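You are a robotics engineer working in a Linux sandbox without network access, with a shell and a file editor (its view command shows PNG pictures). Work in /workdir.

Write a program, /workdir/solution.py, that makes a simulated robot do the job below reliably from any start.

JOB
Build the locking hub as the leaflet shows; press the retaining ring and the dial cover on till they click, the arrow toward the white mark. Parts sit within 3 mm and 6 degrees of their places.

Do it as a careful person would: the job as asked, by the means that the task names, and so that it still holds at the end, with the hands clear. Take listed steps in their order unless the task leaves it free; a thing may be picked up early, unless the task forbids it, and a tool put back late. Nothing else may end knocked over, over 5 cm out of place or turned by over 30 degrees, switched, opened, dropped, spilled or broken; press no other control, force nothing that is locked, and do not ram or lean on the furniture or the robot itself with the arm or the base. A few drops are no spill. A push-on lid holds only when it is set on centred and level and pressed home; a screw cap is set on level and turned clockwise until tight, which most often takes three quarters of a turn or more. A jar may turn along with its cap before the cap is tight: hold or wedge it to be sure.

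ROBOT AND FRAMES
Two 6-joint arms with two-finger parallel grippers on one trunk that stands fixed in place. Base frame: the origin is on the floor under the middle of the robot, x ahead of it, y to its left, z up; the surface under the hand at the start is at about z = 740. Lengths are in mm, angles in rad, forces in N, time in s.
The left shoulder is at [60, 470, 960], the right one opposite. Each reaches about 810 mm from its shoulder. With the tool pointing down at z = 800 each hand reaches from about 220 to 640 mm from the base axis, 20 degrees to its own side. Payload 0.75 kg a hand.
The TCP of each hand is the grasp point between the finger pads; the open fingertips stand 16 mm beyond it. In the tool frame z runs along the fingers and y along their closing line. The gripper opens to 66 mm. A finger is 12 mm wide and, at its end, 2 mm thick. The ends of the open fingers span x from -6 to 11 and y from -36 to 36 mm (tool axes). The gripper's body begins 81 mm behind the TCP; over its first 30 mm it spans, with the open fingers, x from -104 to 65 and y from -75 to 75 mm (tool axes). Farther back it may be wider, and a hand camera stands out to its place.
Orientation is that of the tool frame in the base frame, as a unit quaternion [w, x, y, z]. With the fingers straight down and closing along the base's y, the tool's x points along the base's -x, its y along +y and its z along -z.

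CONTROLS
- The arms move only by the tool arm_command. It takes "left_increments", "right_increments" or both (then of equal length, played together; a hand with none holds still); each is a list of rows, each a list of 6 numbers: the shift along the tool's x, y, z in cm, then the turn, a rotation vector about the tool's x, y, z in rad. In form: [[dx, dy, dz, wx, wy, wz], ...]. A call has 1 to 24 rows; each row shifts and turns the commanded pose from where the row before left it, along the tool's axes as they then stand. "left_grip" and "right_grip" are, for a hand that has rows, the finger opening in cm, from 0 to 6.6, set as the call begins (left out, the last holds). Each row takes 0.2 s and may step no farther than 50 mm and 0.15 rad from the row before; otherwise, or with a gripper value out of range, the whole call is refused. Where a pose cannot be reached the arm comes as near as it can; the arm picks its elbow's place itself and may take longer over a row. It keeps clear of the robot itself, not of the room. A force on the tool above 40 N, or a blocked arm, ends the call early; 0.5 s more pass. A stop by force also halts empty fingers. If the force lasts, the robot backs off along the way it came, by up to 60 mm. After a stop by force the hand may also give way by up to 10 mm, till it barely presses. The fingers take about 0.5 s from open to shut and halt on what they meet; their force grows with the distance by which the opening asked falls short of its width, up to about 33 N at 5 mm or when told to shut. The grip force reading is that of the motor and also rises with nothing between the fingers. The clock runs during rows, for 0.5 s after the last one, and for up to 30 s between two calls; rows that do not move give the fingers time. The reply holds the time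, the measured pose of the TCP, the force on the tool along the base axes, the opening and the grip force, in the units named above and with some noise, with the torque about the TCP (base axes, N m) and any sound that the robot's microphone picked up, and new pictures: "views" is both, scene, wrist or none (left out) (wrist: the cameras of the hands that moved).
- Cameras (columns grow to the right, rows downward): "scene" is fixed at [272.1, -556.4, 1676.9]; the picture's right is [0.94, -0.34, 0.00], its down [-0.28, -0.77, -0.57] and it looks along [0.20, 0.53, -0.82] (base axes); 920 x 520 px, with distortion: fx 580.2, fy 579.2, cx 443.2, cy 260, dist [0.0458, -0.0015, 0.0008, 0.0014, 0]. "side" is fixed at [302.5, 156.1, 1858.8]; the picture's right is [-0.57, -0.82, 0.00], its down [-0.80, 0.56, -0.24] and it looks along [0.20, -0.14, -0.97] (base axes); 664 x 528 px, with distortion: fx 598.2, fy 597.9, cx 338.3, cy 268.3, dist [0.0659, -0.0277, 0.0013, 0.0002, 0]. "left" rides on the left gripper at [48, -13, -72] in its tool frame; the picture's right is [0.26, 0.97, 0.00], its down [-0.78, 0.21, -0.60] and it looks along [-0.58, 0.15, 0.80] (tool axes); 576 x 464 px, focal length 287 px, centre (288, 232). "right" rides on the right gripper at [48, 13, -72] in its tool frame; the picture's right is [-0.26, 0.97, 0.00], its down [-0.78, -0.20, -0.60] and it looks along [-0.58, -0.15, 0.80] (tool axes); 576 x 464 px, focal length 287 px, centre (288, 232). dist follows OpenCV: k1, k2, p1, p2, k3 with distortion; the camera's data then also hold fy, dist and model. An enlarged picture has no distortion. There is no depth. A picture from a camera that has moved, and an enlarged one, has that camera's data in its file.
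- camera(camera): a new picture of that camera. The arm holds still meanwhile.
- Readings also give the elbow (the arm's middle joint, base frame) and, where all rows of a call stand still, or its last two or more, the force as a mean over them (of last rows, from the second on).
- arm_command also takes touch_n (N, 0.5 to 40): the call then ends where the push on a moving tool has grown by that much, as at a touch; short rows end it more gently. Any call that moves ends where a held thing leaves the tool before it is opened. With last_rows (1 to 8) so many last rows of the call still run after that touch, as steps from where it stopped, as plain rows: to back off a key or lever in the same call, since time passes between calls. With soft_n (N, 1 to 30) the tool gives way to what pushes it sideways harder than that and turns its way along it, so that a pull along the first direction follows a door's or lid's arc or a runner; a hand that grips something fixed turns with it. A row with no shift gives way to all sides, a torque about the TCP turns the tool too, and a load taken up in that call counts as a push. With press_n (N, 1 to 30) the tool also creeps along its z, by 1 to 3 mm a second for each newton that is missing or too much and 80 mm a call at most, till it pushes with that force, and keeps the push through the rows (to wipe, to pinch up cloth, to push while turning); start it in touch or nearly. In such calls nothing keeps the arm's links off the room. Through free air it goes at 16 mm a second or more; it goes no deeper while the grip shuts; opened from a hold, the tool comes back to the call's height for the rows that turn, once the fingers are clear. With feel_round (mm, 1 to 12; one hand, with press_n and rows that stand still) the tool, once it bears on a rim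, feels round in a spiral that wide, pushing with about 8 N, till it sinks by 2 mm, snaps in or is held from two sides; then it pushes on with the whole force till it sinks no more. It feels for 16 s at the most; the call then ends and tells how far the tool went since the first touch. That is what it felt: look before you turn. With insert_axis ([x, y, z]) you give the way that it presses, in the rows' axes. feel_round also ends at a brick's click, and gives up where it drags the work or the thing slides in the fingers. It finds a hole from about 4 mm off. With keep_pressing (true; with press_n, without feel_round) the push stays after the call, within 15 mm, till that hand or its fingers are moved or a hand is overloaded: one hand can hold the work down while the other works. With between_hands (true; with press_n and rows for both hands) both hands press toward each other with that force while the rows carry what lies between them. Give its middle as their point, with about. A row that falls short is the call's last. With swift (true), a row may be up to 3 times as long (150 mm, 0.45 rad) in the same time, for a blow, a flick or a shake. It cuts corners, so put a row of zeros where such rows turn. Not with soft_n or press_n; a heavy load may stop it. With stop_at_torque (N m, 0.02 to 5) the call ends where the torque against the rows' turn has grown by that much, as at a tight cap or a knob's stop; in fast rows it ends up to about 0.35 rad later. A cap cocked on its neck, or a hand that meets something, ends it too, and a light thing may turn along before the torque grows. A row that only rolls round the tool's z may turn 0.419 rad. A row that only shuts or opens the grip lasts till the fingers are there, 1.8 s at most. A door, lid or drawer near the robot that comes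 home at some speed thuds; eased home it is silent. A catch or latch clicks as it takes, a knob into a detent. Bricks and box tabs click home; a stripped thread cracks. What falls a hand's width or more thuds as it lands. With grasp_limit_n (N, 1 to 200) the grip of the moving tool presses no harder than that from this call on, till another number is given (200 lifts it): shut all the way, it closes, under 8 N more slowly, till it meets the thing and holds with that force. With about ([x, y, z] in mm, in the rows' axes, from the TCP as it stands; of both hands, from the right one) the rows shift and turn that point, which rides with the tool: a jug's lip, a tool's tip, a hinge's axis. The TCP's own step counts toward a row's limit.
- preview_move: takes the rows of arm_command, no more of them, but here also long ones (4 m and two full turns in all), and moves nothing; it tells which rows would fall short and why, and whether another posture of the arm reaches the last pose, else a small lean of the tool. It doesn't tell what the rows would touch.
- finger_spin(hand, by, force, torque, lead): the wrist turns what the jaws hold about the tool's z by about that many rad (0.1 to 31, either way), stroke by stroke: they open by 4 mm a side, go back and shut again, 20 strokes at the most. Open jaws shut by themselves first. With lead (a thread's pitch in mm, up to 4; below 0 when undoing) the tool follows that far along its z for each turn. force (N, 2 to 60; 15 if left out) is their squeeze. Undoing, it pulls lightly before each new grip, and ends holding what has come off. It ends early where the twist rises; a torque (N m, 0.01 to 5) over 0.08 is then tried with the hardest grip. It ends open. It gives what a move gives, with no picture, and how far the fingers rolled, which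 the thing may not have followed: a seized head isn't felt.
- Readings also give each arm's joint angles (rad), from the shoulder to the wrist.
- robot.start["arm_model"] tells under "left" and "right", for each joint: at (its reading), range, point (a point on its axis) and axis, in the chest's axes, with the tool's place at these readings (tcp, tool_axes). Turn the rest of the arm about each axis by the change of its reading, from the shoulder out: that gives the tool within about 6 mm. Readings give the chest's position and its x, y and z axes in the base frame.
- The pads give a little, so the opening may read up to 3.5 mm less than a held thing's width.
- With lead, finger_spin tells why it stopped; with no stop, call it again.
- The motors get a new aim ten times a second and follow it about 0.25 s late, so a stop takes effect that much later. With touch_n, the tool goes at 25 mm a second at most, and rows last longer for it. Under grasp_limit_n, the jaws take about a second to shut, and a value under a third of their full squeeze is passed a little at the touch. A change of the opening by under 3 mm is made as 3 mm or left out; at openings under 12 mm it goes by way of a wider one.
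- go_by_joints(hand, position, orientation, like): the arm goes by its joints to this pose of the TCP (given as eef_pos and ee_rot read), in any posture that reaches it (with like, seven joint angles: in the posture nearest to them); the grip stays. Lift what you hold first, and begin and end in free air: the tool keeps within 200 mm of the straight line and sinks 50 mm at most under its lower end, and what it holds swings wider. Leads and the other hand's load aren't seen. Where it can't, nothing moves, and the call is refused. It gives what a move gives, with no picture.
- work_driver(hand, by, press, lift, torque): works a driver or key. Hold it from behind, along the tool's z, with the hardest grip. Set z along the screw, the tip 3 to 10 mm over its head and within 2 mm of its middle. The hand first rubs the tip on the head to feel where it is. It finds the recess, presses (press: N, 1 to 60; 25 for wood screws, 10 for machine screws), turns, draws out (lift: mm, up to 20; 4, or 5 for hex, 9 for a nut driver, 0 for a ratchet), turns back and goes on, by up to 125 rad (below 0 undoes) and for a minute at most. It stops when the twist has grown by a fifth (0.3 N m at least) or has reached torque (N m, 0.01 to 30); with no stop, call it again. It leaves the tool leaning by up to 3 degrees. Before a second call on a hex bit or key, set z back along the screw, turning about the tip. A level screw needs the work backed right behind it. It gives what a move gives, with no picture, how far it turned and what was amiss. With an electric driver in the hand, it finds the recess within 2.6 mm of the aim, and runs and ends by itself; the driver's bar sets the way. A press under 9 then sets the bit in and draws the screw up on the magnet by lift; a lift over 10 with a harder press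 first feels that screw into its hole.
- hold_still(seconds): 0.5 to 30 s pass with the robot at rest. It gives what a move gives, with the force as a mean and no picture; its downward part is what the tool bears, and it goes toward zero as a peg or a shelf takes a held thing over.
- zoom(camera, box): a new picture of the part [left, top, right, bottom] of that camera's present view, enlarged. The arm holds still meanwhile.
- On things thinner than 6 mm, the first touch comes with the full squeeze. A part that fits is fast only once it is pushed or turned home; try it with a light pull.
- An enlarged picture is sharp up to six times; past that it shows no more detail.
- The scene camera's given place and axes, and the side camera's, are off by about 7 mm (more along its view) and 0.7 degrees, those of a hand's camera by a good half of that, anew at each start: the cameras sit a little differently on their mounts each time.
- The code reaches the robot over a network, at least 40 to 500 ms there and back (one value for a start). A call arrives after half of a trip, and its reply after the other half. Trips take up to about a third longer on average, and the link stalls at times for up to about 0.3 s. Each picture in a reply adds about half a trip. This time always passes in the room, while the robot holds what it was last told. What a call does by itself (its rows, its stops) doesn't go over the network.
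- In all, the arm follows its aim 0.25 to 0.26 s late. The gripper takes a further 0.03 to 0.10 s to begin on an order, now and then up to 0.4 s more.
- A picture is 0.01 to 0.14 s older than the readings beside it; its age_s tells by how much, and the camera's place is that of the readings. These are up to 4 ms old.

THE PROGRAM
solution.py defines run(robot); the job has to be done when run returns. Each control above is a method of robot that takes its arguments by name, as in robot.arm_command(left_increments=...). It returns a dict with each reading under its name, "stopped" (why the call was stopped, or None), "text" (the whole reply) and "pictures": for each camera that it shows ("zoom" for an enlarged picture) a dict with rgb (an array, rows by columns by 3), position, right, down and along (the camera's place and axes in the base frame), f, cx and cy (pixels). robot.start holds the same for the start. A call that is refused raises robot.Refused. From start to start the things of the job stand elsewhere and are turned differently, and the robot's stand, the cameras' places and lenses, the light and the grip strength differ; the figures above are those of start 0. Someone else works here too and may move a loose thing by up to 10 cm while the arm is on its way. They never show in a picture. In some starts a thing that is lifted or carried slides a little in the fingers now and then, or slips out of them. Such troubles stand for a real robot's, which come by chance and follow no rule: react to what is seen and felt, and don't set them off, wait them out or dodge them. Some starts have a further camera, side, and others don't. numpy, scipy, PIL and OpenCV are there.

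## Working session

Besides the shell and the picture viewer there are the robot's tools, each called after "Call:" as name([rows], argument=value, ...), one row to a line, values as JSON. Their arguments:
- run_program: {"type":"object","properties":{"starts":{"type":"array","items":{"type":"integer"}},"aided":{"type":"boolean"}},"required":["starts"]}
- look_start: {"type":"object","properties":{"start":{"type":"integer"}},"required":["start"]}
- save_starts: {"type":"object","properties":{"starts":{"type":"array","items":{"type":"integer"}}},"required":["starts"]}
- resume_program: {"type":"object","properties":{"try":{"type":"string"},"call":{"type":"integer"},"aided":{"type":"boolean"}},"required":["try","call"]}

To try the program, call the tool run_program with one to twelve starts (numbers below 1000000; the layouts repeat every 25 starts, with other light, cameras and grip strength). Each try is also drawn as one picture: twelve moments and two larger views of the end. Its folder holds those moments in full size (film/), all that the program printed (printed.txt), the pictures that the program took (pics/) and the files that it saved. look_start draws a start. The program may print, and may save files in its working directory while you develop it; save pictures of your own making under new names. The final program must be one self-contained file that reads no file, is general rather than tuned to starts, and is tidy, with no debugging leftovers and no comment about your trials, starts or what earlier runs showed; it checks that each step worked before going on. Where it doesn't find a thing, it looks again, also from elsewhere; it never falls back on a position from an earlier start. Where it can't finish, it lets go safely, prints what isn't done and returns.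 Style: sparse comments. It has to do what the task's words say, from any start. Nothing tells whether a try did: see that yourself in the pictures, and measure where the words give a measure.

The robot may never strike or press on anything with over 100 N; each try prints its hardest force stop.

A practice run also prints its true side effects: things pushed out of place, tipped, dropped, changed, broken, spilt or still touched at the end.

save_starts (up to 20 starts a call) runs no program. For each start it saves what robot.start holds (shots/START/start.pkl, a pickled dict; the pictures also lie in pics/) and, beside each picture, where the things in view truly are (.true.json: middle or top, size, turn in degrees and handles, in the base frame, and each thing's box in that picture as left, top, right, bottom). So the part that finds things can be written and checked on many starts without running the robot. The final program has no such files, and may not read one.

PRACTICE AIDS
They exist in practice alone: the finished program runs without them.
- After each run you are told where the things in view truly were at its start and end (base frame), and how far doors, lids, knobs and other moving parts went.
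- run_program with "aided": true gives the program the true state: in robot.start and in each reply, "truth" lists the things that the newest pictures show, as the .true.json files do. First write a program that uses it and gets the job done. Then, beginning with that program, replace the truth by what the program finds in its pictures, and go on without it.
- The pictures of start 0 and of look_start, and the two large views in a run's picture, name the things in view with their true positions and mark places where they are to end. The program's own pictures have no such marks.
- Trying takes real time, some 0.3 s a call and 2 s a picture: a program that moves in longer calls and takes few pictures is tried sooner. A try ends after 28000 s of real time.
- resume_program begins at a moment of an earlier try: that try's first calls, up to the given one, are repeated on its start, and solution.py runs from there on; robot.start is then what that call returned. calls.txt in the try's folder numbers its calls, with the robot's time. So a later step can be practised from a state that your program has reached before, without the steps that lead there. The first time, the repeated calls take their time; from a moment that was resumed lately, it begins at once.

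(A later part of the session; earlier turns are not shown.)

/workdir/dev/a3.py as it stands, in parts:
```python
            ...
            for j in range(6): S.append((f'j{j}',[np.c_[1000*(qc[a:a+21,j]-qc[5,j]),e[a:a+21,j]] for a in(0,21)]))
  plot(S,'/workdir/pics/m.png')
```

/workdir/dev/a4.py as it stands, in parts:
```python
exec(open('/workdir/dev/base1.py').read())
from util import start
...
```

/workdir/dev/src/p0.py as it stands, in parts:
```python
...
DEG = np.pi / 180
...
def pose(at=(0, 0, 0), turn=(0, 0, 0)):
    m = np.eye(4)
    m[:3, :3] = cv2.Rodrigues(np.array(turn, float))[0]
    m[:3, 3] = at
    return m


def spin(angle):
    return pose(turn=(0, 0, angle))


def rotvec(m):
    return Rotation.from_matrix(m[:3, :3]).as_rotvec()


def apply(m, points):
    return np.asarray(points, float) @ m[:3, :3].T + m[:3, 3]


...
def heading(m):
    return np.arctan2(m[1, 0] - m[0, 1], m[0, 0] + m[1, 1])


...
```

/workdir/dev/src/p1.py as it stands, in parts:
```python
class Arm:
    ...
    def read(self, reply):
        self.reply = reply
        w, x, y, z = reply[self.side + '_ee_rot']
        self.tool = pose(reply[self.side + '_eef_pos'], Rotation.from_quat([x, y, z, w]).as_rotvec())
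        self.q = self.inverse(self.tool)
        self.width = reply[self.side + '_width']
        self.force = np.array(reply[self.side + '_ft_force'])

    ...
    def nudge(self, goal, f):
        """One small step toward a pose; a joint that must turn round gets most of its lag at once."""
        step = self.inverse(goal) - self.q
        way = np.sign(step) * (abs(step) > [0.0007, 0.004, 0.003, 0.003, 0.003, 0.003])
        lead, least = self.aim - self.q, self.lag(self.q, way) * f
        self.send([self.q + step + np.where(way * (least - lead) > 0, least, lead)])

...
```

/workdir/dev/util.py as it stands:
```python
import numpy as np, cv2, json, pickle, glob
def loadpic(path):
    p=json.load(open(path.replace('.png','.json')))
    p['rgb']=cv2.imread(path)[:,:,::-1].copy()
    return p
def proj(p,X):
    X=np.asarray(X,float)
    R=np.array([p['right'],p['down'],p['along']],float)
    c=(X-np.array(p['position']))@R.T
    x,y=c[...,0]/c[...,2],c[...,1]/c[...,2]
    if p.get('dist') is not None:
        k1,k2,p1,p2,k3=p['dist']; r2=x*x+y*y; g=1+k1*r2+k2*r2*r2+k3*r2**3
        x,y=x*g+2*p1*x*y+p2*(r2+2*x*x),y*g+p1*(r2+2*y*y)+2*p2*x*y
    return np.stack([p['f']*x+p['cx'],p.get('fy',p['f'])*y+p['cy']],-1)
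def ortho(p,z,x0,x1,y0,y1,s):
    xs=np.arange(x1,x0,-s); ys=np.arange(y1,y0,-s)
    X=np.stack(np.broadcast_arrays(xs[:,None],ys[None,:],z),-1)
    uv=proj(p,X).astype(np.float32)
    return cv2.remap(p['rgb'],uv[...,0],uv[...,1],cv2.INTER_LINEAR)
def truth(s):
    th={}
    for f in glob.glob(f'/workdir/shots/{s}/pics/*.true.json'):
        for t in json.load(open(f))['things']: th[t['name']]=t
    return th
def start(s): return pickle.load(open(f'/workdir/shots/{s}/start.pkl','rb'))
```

```bash
cd /workdir/dev
cat > src/p2.py <<'E'

def circle(radius, z, at=(0, 0)):
    a = np.linspace(0, 2 * np.pi, int(8 + 2 * radius), endpoint=False)
    c, s = np.cos(a), np.sin(a)
    return np.c_[at[0] + radius * c, at[1] + radius * s, z + 0 * a, -s, c, 0 * a]


def stroke(a, b, count):
    along = np.subtract(b, a)
    t = np.linspace(0, 1, count + 2)[1:-1, None]
    return np.c_[a + t * along, np.tile(along / norm(along), (count, 1))]


def outline(corners, z, count):
    return np.vstack([stroke((*a, z), (*b, z), count) for a, b in zip(corners, np.roll(corners, 1, 0))])


def toothed(root, tip, width, count):
    h = width / 2
    foot, edge = np.sqrt(root ** 2 - h ** 2), np.arcsin(h / root)
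    a = np.linspace(edge, 2 * np.pi / count - edge, 2 + 36 // count)[1:-1]
    tooth = np.vstack([stroke((foot, -h, 0), (tip, -h, 0), 3), stroke((foot, h, 0), (tip, h, 0), 3),
                       stroke((tip, -h, 0), (tip, h, 0), 3),
                       np.c_[root * np.cos(a), root * np.sin(a), 0 * a, -np.sin(a), np.cos(a), 0 * a]])
    return np.vstack([apply(spin(2 * np.pi * k / count), tooth.reshape(-1, 3)).reshape(-1, 6) for k in range(count)])


def around(radius, count, phase=0.0):
    return [(radius * np.cos(a), radius * np.sin(a)) for a in phase + np.arange(count) * 2 * np.pi / count]


class Shape:
    """Edges (points with tangents) and a body of upright tubes (x, y, inner, outer, bottom, top); z = 0 is the top face."""

    def __init__(self, edges, tubes, period=0.0):
        edges = np.vstack(edges)
        self.points, self.tangents = edges[:, :3], edges[:, 3:]
        self.tubes = np.array(tubes, float)
        self.period = period
        self.height = -self.tubes[:, 4].min()
        self.radius = (norm(self.tubes[:, :2], axis=1) + self.tubes[:, 3]).max()

    def hides(self, place, points, eye, margin):
        """Which points lie behind the body, seen from the eye."""
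        p, e = apply(inv(place), points)[:, None], apply(inv(place), eye)
        ray = e - p
        inner, outer, bottom, top = self.tubes[:, 2:].T
        first = np.maximum((bottom - margin - p[..., 2]) / ray[..., 2], 0)
        last = (top + margin - p[..., 2]) / ray[..., 2]
        start, run = p[..., :2] - self.tubes[:, :2], ray[..., :2]
        nearest = np.clip(-(start * run).sum(2) / (run * run).sum(2), first, last)
        a, b, c = (norm(start + t[..., None] * run, axis=2) for t in (first, last, nearest))
        return ((last > first) & (c < outer + margin) & (np.maximum(a, b) > inner - margin)).any(1)


def annulus(inner, outer, height, chamfer):
    return Shape([circle(outer - chamfer, 0), circle(inner + chamfer, 0), circle(outer, chamfer - height),
                  circle(inner, chamfer - height)], [(0, 0, inner, outer, -height, 0)])


STUDS = around(82, 8, 22.5 * DEG)
HUB = Shape([circle(49.4, 0), toothed(37.9, 43.4, 12.85, 6), circle(11.4, 2.5), circle(50, -34)],
            [(0, 0, 37.4, 50, -34, 0), (0, 0, 0, 12.3, -34, 2.5)], 60 * DEG)
WASHER = annulus(16.6, 27, 4, 0.3)
GEAR = Shape([toothed(21.6, 25.3, 4.8, 12), toothed(13, 15.7, 7.1, 6)], [(0, 0, 13, 25.5, -26, 0)], 60 * DEG)
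RING = annulus(13.3, 20, 5, 0.4)
RETURN_SPRING = annulus(28.7, 31.4, 14, 0.2)
CLUTCH = Shape([toothed(37, 42.3, 11.1, 6), toothed(23.1, 26.7, 7.15, 12)],
               [(0, 0, 23, 37.5, -12, 0)] + [(x, y, 0, 6.5, -12, 0) for x, y in around(38, 6)], 60 * DEG)
CUP = Shape([circle(30.5, 0), circle(31, -15.5), circle(11, 10)], [(0, 0, 0, 31, -16, 0), (0, 0, 0, 12, 0, 10)])
DIAL_SPRING = annulus(12.6, 14.9, 12, 0.2)
COVER = Shape([circle(46.3, 0), circle(50, -3.5), circle(50, -30), circle(27.5, 1),
               outline([(26, 6.5), (-26, 6.5), (-26, -6.5), (26, -6.5)], 21, 10)],
              [(0, 0, 0, 50, -30, -3.5), (0, 0, 0, 46.3, -4, 0)] + [(x, 0, 0, 7, 0, 21) for x in range(-21, 22, 7)], np.pi)


def finger(side, width, depth):
    """Corners of a finger's section at a depth behind its tip, in the tool frame."""
    return [(x, side * (width / 2 + y), 16 - depth) for x in (-1.45 - 0.326 * depth, 8.1 + 0.2 * depth)
            for y in (0, 2 + 0.45 * depth)]


class View:
    """A picture with its camera; finds shapes in it by their edges."""

    def __init__(self, picture, correction=np.eye(4)):
        self.image = picture['rgb'].astype(np.float32)
        self.camera = pose(picture['position'])
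        self.camera[:3, :3] = Rotation.from_matrix(np.c_[picture['right'], picture['down'], picture['along']]).as_matrix()
        self.camera = correction @ self.camera
        self.focal = np.array([picture['f'], picture.get('fy', picture['f'])])
        self.centre = np.array([picture['cx'], picture['cy']]) - 0.5
        self.distortion = picture.get('dist')
        self.clear = np.ones(self.image.shape[:2], np.uint8)

    @property
    def eye(self):
        return self.camera[:3, 3]

    def project(self, points):
        c = (points - self.eye) @ self.camera[:3, :3]
        xy = np.clip(c[..., :2] / np.maximum(c[..., 2:], 1), -9, 9)
        if self.distortion is not None:
            r2 = np.minimum((xy ** 2).sum(-1, keepdims=True), 1.5)
            xy = xy * (1 + self.distortion[0] * r2 + self.distortion[1] * r2 ** 2)
        return xy * self.focal + self.centre

    def sample(self, image, pixels):
        pixels = pixels.astype(np.float32)
        return cv2.remap(image, pixels.reshape(len(pixels), -1, 2), None, cv2.INTER_LINEAR,
                         borderMode=cv2.BORDER_REPLICATE).reshape(pixels.shape[:-1] + image.shape[2:])

    def open_at(self, pixels):
        size = np.array(self.clear.shape[::-1])
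        inside = ((pixels > 2) & (pixels < size - 3)).all(-1)
        u, v = np.moveaxis(np.clip(pixels, 0, size - 1).astype(int), -1, 0)
        return inside & (self.clear[v, u] > 0)

    def mask_fingers(self, hand, width):
        for side in (-1, 1):
            corners = self.project(apply(hand, finger(side, width, -1) + finger(side, width, 70)))
            hull = cv2.convexHull(corners.astype(np.int32))
            cv2.fillConvexPoly(self.clear, hull, 0)
            cv2.polylines(self.clear, [hull], True, 0, int(self.focal[0] / 40) + 1)

    def edges(self, shape, place, others=()):
        """The points of a shape that show in the picture, and their tangents, in the shape's frame."""
        points = apply(place, shape.points)
        shown = self.open_at(self.project(points)) & ~shape.hides(place, points, self.eye, -0.25)
        for other, at in others:
            shown &= ~other.hides(at, points, self.eye, 0.8)
        return shape.points[shown], shape.tangents[shown]

    def normals(self, points, tangents, place):
        pixels = self.project(apply(place, points))
        along = self.project(apply(place, points + 0.1 * tangents)) - pixels
        return pixels, along[:, ::-1] * [1, -1] / norm(along, axis=1, keepdims=True)

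    def scale(self, place):
        return self.focal[0] / norm(place[:3, 3] - self.eye)

    def blurred(self, sigma):
        return cv2.GaussianBlur(self.image, (0, 0), max(sigma, 0.7))

    def score(self, shape, place, others=()):
        """From 0 to 1: how well the picture's edges follow those of the shape."""
        points, tangents = self.edges(shape, place, others)
        if len(points) < 0.15 * len(shape.points):
            return 0.0
        pixels, normals = self.normals(points, tangents, place)
        step = max(1.0, 0.4 * self.scale(place))
        image = self.blurred(step * 0.8)
        across, along = (((self.sample(image, pixels + step * d) - self.sample(image, pixels - step * d)) ** 2).sum(1)
                         for d in (normals, normals[:, ::-1] * [1, -1]))
        return ((across - along) / (across + along + 12 ** 2)).sum() / (len(points) + 8)

    def refine(self, shape, place, spread, ranges, others=(), prior=None):
        """Draws the shape onto the nearest edges. spread: how far position (x, y, z), tilt (x, y) and turn may be off."""
        prior = place if prior is None else prior
        spread = np.array(spread, float)
        for reach in ranges:
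            points, tangents = self.edges(shape, place, others)
            if len(points) < 12:
                break
            scale = self.scale(place)
            reach = max(reach * scale, 1.5)
            pixels, normals = self.normals(points, tangents, place)
            offsets = np.linspace(-reach, reach, 31)
            line = pixels[:, None] + offsets[:, None] * normals[:, None]
            slope = norm(np.gradient(self.sample(self.blurred(reach / 7), line), offsets, axis=1), axis=2)
            slope *= self.open_at(line) * max(reach / 7, 0.7)
            best = (slope * np.exp(-(offsets / reach) ** 2)).argmax(1)
            weight = np.minimum(slope[np.arange(len(best)), best] / 6, 1) * (best % 30 > 0)
            targets = pixels + offsets[best, None] * normals
            soft = max(reach / 6, 0.12 * scale, 0.3)

            def misfit(m):
                return ((self.project(apply(m, points)) - targets) * normals).sum(1) / soft

            for _ in range(3):
                r = misfit(place)
                jacobian = np.array([(misfit(stepped(place, d)) - r) / 1e-3 for d in np.eye(6) * 1e-3]).T * spread
                w = weight / (1 + (r / 2) ** 2) / 6
                off = np.r_[place[:3, 3] - prior[:3, 3], rotvec(place @ inv(prior))] / np.maximum(spread, 1e-9)
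                step = np.linalg.solve(jacobian.T * w @ jacobian + np.eye(6), jacobian.T * w @ r + off * (spread > 0))
                place = stepped(place, -step * spread)
        return place

    def plan(self, centre, reach, cell):
        """The picture as seen from above on the level plane through a centre, and where it is known."""
        x, y = (np.arange(-int(r / cell), int(r / cell) + 1) * cell for r in reach)
        pixels = self.project(centre + np.stack(np.broadcast_arrays(x[:, None], y, 0), -1))
        image = self.blurred(0.4 * cell * self.scale(pose(centre)))
        return self.sample(image, pixels), self.open_at(pixels)

    def search(self, shape, place, reach, cell, others=(), turn=None, keep=3):
        """The likeliest places of a shape within reach of a guess, shifted level and turned."""
        count = int(reach / cell)
        rim = int((shape.radius + 1.5 * shape.height) / cell) + 2
        image, known = self.plan(place[:3, 3], [(count + rim + 0.5) * cell] * 2, cell)
        field = direction_field(image, known)
        step = 2 * cell / shape.radius
        turn = shape.period / 2 if turn is None else min(turn, shape.period / 2)
        best, angles = np.full((2 * count + 1,) * 2, -1.0), np.zeros((2 * count + 1,) * 2)
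        for angle in np.arange(-int(turn / step), int(turn / step) + 1) * step:
            m = place @ spin(angle)
            points, tangents = self.edges(shape, m, others)
            a, b = (apply(m, p) - self.eye for p in (points, points + 0.1 * tangents))
            a, b = ((v * (place[2, 3] - self.eye[2]) / v[:, 2:] + self.eye - place[:3, 3])[:, :2] for v in (a, b))
            total = np.zeros(best.shape, np.float32)
            cells = np.clip(np.round(a / cell).astype(int) + rim, 0, 2 * rim)
            for (i, j), twice in zip(cells, 2 * np.arctan2(*(b - a).T[::-1])):
                window = field[i:i + 2 * count + 1, j:j + 2 * count + 1]
                total -= window @ np.float32([np.cos(twice), np.sin(twice)])
            total /= len(points) + 8
            angles[total > best], best = angle, np.maximum(best, total)
        return [pose(((i - count) * cell, (j - count) * cell, 0)) @ place @ spin(angles[i, j]) for i, j in peaks(best, keep)]


def stepped(place, step):
    m = pose(turn=step[3:]) @ place
    m[:3, 3] = place[:3, 3] + step[:3]
    return m


def direction_field(image, known):
    """Per cell, the doubled angle of the colour gradient as a vector that is long at clear edges."""
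    gx, gy = cv2.Sobel(image, -1, 0, 1) / 4, cv2.Sobel(image, -1, 1, 0) / 4
    xx, yy, xy = (gx * gx).sum(2), (gy * gy).sum(2), (gx * gy).sum(2)
    known = cv2.erode(known.astype(np.uint8), np.ones((3, 3)))
    return cv2.GaussianBlur(np.dstack([xx - yy, 2 * xy]) * (known / (xx + yy + 20 ** 2))[..., None], (0, 0), 0.8)


def peaks(values, keep):
    i, j = np.nonzero(values >= cv2.dilate(values, np.ones((5, 5))))
    return [(i[k], j[k]) for k in np.argsort(-values[i, j])[:keep]]

E
cat > lib.py <<'E'
import glob,os,sys,time
sys.path.insert(0,'/workdir/dev')
from util import loadpic,truth,start,json,pickle
for _f in sorted(glob.glob('/workdir/dev/src/p*.py')): exec(compile(open(_f).read(),_f,'exec'))
np.set_printoptions(precision=2,suppress=True,linewidth=170)
def draw(v,items,k=1.0,text=''):
    im=cv2.resize(np.clip(v.image,0,255).astype(np.uint8)[:,:,::-1],None,fx=k,fy=k,interpolation=cv2.INTER_CUBIC).copy()
    for n,(sh,pl,oth) in enumerate(items):
        for u in v.project(apply(pl,v.edges(sh,pl,oth)[0])): cv2.circle(im,tuple((((u+.5)*k-.5)*16).astype(int)),16,[(255,0,255),(255,255,0),(0,0,255)][n%3],-1,cv2.LINE_AA,4)
    cv2.putText(im,text,(4,16),0,.5,(0,0,0),3);cv2.putText(im,text,(4,16),0,.5,(255,255,255),1)
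    return im
def sheet(ims,cols,h=330,out='/workdir/pics/m.png'):
    ims=[cv2.resize(i,(int(i.shape[1]*h/i.shape[0]),h),interpolation=cv2.INTER_AREA) for i in ims]
    rows=[np.hstack(ims[i:i+cols]) for i in range(0,len(ims),cols)];W=max(r.shape[1] for r in rows)
    cv2.imwrite(out,np.vstack([np.pad(r,((0,0),(0,W-r.shape[1]),(0,0))) for r in rows]))
E
cat > t1.py <<'E'
from lib import *
T=truth(0);out=[]
jobs=[(21,CLUTCH,'clutch ring',6),(26,CLUTCH,'clutch ring',6),(31,CUP,'cam cup',3),(35,CUP,'cam cup',3),(40,DIAL_SPRING,'dial spring',6),(45,DIAL_SPRING,'dial spring',6),(49,RETURN_SPRING,'return spring',7),(54,RETURN_SPRING,'return spring',7),(59,COVER,'dial cover',4),(63,COVER,'dial cover',4),(79,WASHER,'thrust washer',2),(84,WASHER,'thrust washer',2),(89,RING,'retaining ring',2.5),(93,RING,'retaining ring',2.5),(98,GEAR,'drive gear',13),(68,HUB,None,0)]
for n,sh,name,dz in jobs:
    v=View(loadpic(f'/workdir/runs/006_start0/pics/{n:03d}_zoom.png'))
    c=np.array(T[name]['middle'] if name and 'middle' in T[name] else T[name]['centre'] if name else [560,-105,830.])+[0,0,dz]
    t=time.time();res=[]
    for cell in (0.8,1.6):
      for m in v.search(sh,pose(c),25,cell):
        m=v.refine(sh,m,[10,10,10,.08,.08,.2*(sh.period>0)],[4*cell,3*cell,2*cell,1.3,1,.7]);res.append((v.score(sh,m),m))
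    s,m=max(res,key=lambda r:r[0]);print(n,name,np.array([r[0] for r in res]),m[:3,3]-c,m[:2,2]/DEG,round(time.time()-t,1))
    out.append(draw(v,[(sh,m,())],text='%.2f'%s))
sheet(out,4)
E
python3 t1.py
```

```text
21 clutch ring [0.89 0.13 0.13 0.89 0.05 0.05] [ 1.29 -0.08  0.48] [-1.6   1.93] 0.3
26 clutch ring [0.82 0.13 0.13 0.82 0.23 0.12] [-2.05  4.22  2.98] [-0.51 -0.39] 0.3
31 cam cup [0.77 0.11 0.13 0.78 0.12 0.1 ] [1.22 0.15 3.41] [-3.72  1.83] 0.2
35 cam cup [0.76 0.75 0.29 0.75 0.29 0.39] [-2.47  4.94  3.55] [-1.67  0.1 ] 0.2
40 dial spring [0.89 0.09 0.08 0.89 0.11 0.06] [0.16 2.43 2.62] [-2.18 -1.06] 0.3
45 dial spring [0.85 0.42 0.29 0.85 0.46 0.15] [-4.22  3.22  3.59] [-0.47 -0.41] 0.3
49 return spring [0.86 0.82] [0.15 3.72 1.67] [-0.45 -0.17] 0.1
54 return spring [0.81 0.49 0.41 0.83 0.07] [-2.77  4.74  1.57] [-1.3  -1.35] 0.2
59 dial cover [0.6  0.45 0.28 0.63 0.26 0.19] [4.92 1.32 1.21] [-2.22  2.1 ] 0.8
63 dial cover [0.32 0.46 0.45 0.42 0.41 0.04] [10.7   6.48  0.71] [ 1.5  -0.07] 0.7
79 thrust washer [0.92 0.22 0.21 0.92 0.23 0.21] [ 0.06 -0.97 -0.7 ] [0.2  2.25] 0.2
84 thrust washer [0.88 0.28 0.29 0.88 0.31 0.13] [3.35 8.6  0.47] [0.8  2.35] 0.2
89 retaining ring [ 0.9   0.33  0.03  0.89  0.04 -0.03] [0.52 1.96 1.22] [0.39 2.66] 0.2
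93 retaining ring [0.85 0.47 0.37 0.85 0.13 0.12] [2.84 8.21 1.5 ] [0.98 2.52] 0.2
98 drive gear [0.87 0.15 0.1  0.87 0.13 0.05] [-2.69  3.21  0.87] [-6.9 14.7] 0.3
68 None [0.1  0.1  0.11 0.13 0.12 0.06] [-5.25 22.86  4.55] [-0.76  3.41] 0.3
```

View /workdir/pics/m.png

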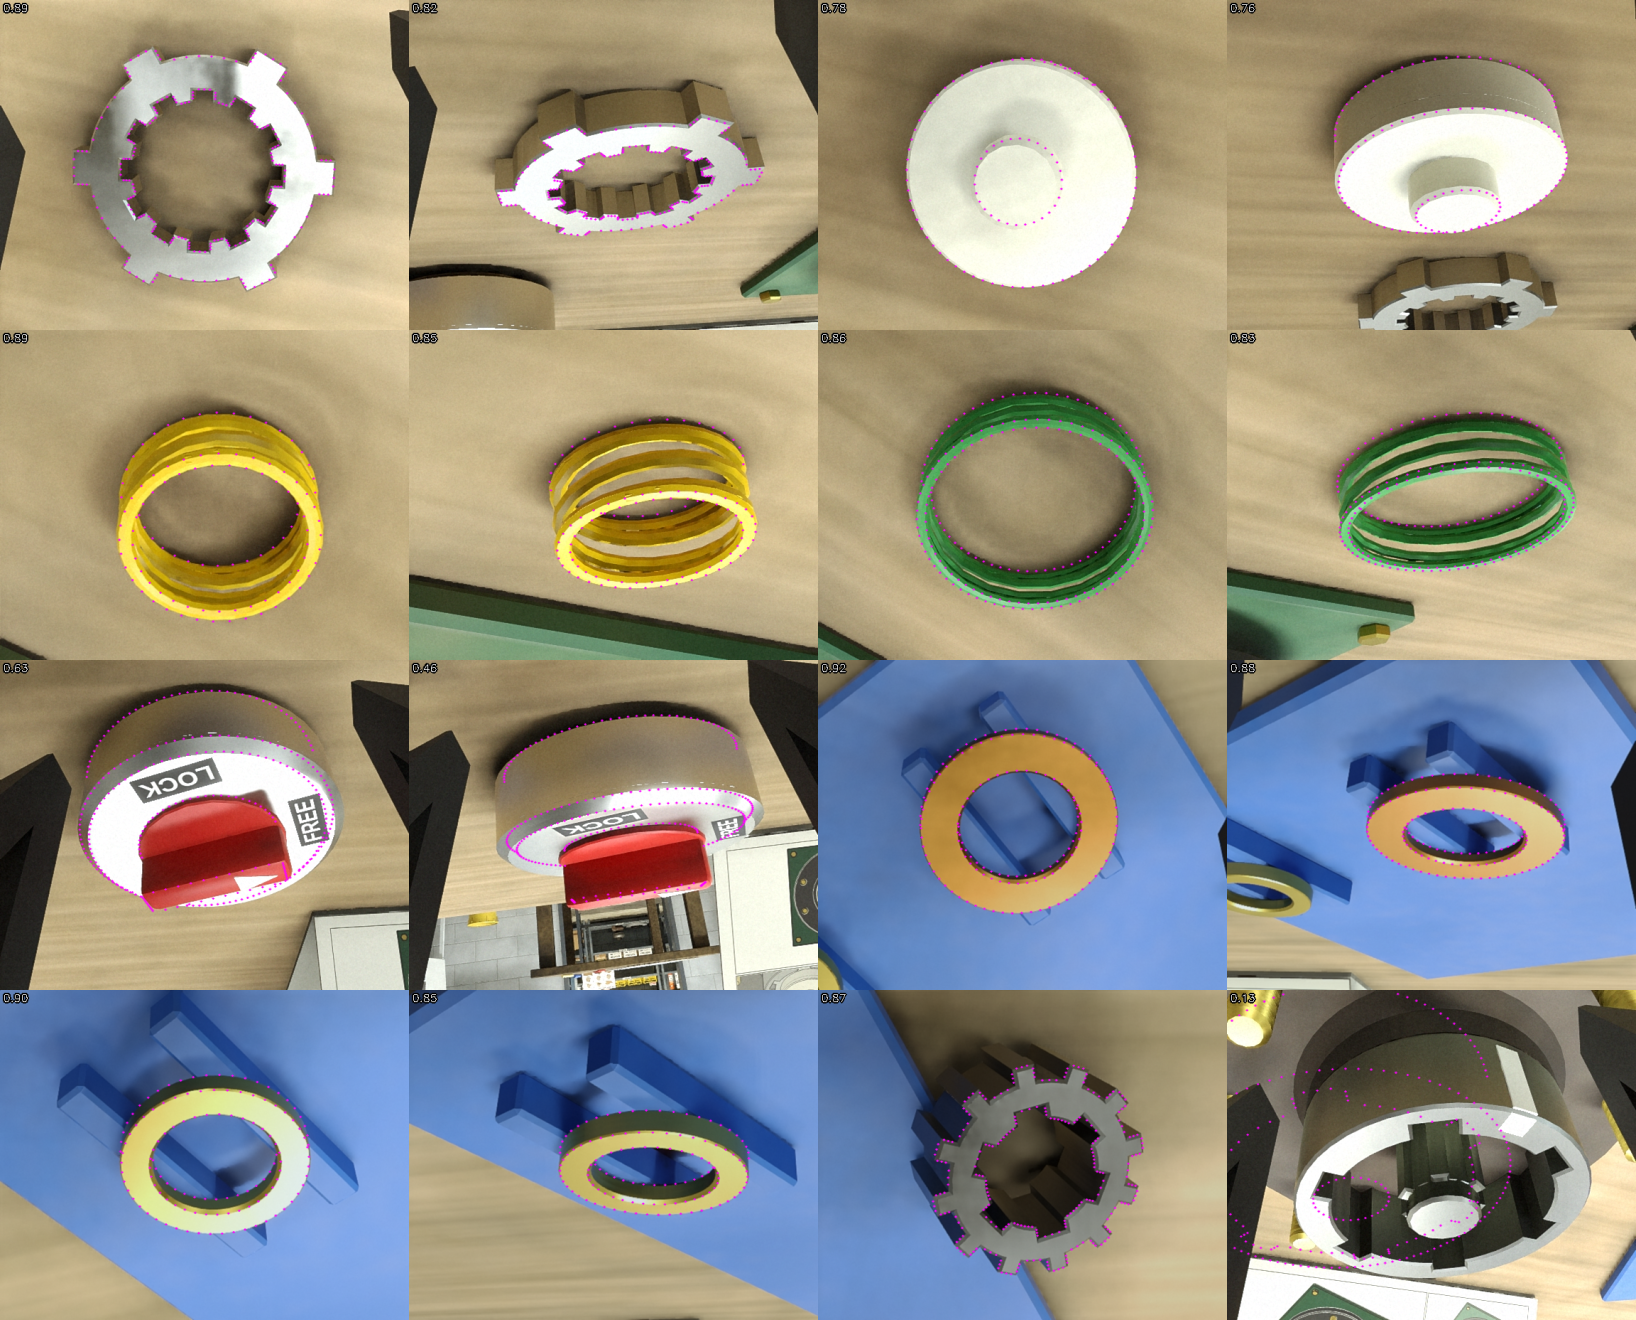

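```bash
cd /workdir/dev; cat > dims.py <<'E'
from lib import *
from scipy.optimize import least_squares
def fitdims(views,places,make,d,free,ranges=(3,2,1.5,1,.7,.5),others=None):
    d=np.array(d,float);places=list(places)
    for reach in ranges:
        obs=[];sh=make(d)
        for n,(v,m) in enumerate(zip(views,places)):
            P=apply(m,sh.points);ok=v.open_at(v.project(P))&~sh.hides(m,P,v.eye,-.25)
            for o,at in (others[n] if others else ()): ok&=~o.hides(at,P,v.eye,.8)
            sc=v.scale(m);L=max(reach*sc,1.5);px,nn=v.normals(sh.points[ok],sh.tangents[ok],m);o=np.linspace(-L,L,41)
            g=norm(np.gradient(v.sample(v.blurred(L/7),px[:,None]+o[:,None]*nn[:,None]),o,axis=1),axis=2)*max(L/7,.7)
            k=(g*np.exp(-(o/L)**2)).argmax(1);obs.append((ok,px+o[k,None]*nn,nn,np.sqrt(np.minimum(g[np.arange(len(k)),k]/6,1))/sc))
        def res(x):
            e=d.copy();e[free]+=x[:len(free)];P=make(e).points;r=[x*1e-2]
            for i,(v,m,(ok,t,nn,w)) in enumerate(zip(views,places,obs)):
                r.append(w*((v.project(apply(stepped(m,x[len(free)+6*i:][:6]),P[ok]))-t)*nn).sum(1))
            return np.concatenate(r)
        r=least_squares(res,np.zeros(len(free)+6*len(views)),loss='cauchy',f_scale=max(.1,reach/6),max_nfev=10,x_scale='jac')
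        d[free]+=r.x[:len(free)];places=[stepped(m,r.x[len(free)+6*i:][:6]) for i,m in enumerate(places)]
    return d,places,np.median(abs(r.fun))
def circ(r,z,n=60,at=(0,0)):
    a=np.linspace(0,2*np.pi,n,endpoint=False);c,s=np.cos(a),np.sin(a)
    return np.c_[at[0]+r*c,at[1]+r*s,z+0*a,-s,c,0*a]
E
cat > t2.py <<'E'
from dims import *
def cover(d):
    rt,zc,zb,rd,zd,a,b,zt=d
    return Shape([circ(rt,0),circ(50,zc),circ(50,zb),circ(rd,zd),outline([(a,b),(-a,b),(-a,-b),(a,-b)],zt,10)],[(0,0,0,50,zb,zc),(0,0,0,rt,zc,0)]+[(x,0,0,b,0,zt) for x in range(-21,22,7)],np.pi)
V=[View(loadpic(f'/workdir/runs/006_start0/pics/{n:03d}_zoom.png')) for n in (59,63)]
P=[];d=[46,-3.5,-28,27.5,1,26.5,7,21]
for v,c in zip(V,([654,-324,771],[650,-321,771])):
    R=[v.refine(cover(d),m,[10,10,10,.08,.08,.2],[6,4,3,2,1]) for z in (-4,0,4) for m in v.search(cover(d),pose(np.add(c,[0,0,z]),(0,0,-72*DEG)),15,1.2,turn=.2)]
    P.append(max(R,key=lambda m:v.score(cover(d),m)))
d,P,e=fitdims(V,P,cover,d,list(range(8)));print(d,e,[(m[:3,3],m[:2,2]/DEG,heading(m)/DEG) for m in P])
out=[draw(v,[(cover(d),m,())],1.3) for v,m in zip(V,P)]
def hub(d):
    ri,rs,w,rsh,zsh,zb,rst,zst,r2,rf,zf=d
    return Shape([circ(49.4,0,100),toothed(ri,rs,w,6),circ(rsh,zsh,30),circ(50,zb),circ(rf,zf,120)]+[circ(r2,zst,10,a) for a in around(rst,8,-7.5*DEG)],[(0,0,37.4,50,zb,0),(0,0,0,12.3,-34,zsh),(0,0,0,43,-60,-34)]+[(x,y,0,6,-60,zst-2) for x,y in around(rst,8,-7.5*DEG)],0)
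F=['006_start0/pics/068_zoom']+['003_start0/pics/%s_right'%n for n in ('060','111','118','121')]
V=[View(loadpic(f'/workdir/runs/{f}.png')) for f in F];P=[]
for v in V:
    R=[v.refine(HUB,m,[10,10,10,.08,.08,.2],[6,4,3,2,1]) for m in v.search(HUB,pose([560,-45,830],(0,0,30*DEG)),40,1.5)]
    m=max(R,key=lambda m:v.score(HUB,m));P.append(m);print(v.score(HUB,m),m[:3,3],m[:2,2]/DEG,heading(m)/DEG)
d=[37.9,43.4,12.85,11.4,2.5,-34,82,-23.5,4,96.5,-60]
d,P,e=fitdims(V,P,hub,d,list(range(11)));print(d,e)
out+=[draw(v,[(hub(d),m,())],1.3) for v,m in zip(V,P)][:4]
sheet(out,3,480)
E
python3 t2.py
```

```text
[ 46.01  -3.04 -26.84  27.71   0.23  26.13   6.17  18.16] 0.03945518546094566 [(array([ 650.71, -322.74,  776.31]), array([-0.77,  0.23]), np.float64(-71.39187914073167)), (array([ 648.98, -320.15,  776.9 ]), array([-0.76, -0.12]), np.float64(-79.77626043409703))]
0.7367015 [559.16 -47.3  830.44] [-1.5  -0.07] 30.340134203979293
0.817567 [558.01 -48.07 830.13] [-1.59  0.22] 30.064876150547498
0.6498366 [558.   -47.84 829.76] [-1.12  0.3 ] 30.338882458954025
0.877835 [559.15 -47.45 830.97] [-0.65  1.25] 30.0570843062664
0.80000424 [558.38 -47.13 830.92] [-0.6   1.18] 30.272970651359387
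[ 38.97  44.56  14.84  11.65   3.59 -32.73  81.4  -23.11   5.03  96.75 -55.61] 0.04398207676547201
```

View /workdir/pics/m.png

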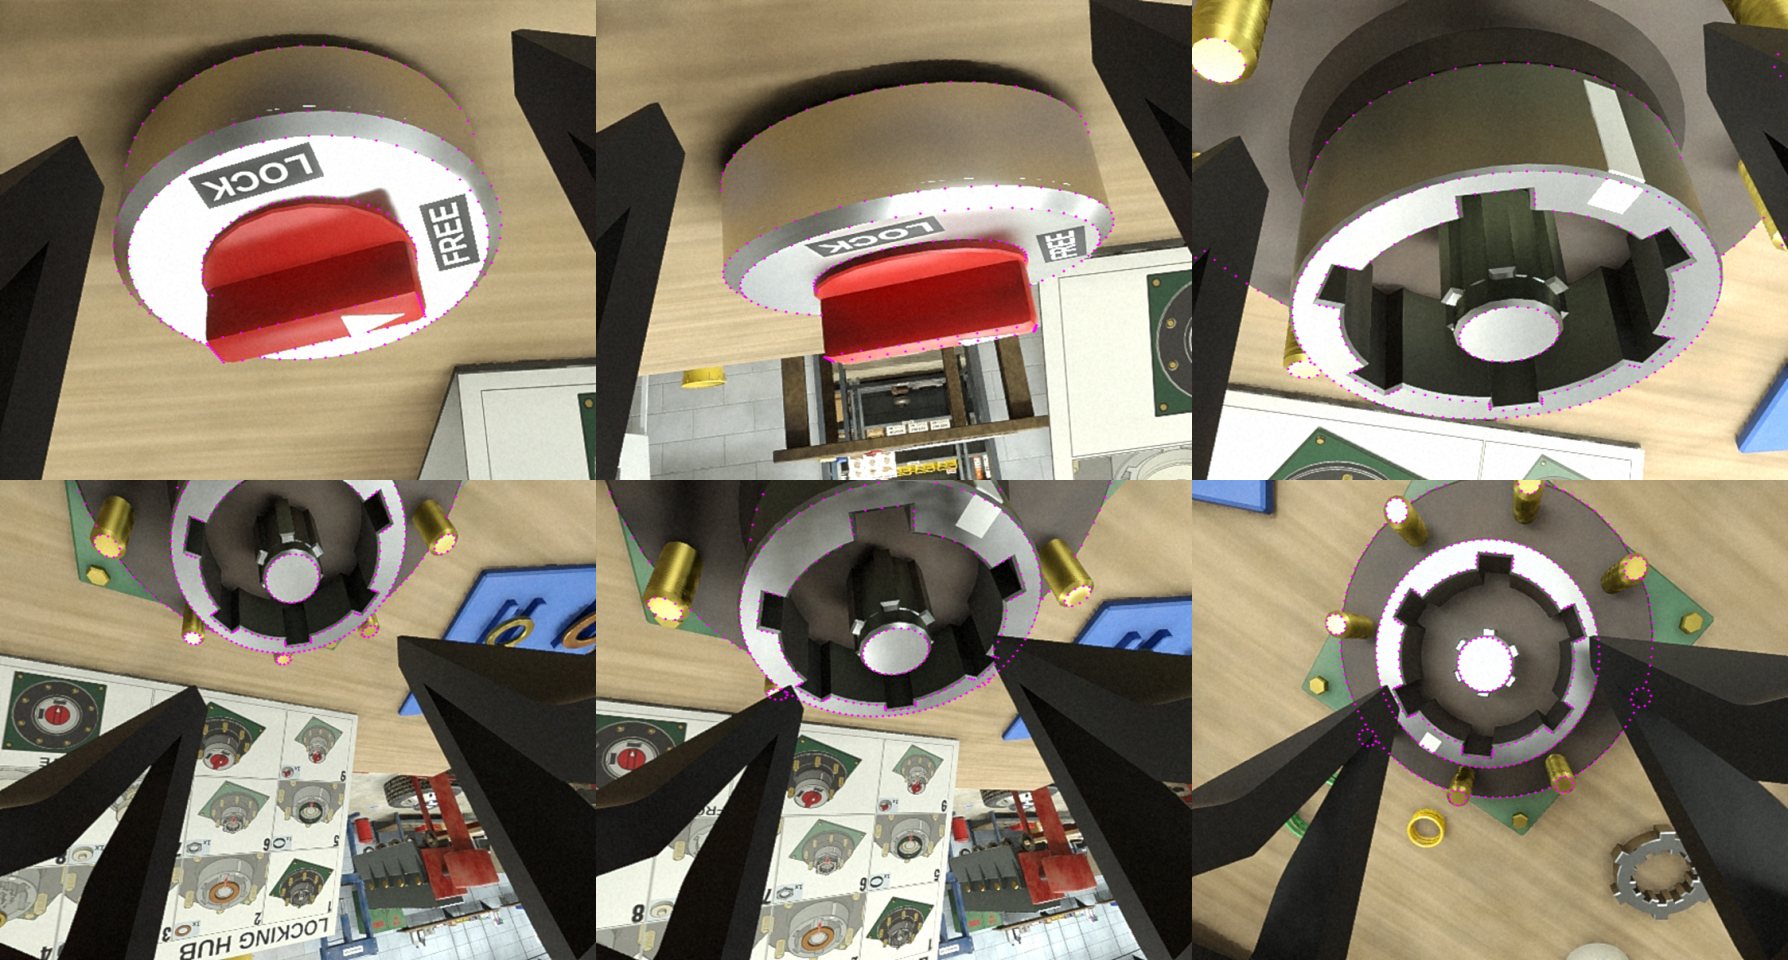

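```bash
cd /workdir/dev; cat >> t2.py <<'E'
im=draw(V[0],[(hub(d),P[0],())],3)[450:1300,200:1700];cv2.imwrite('../pics/m.png',im)
E
python3 t2.py >/dev/null
```

```text
(no output)
```

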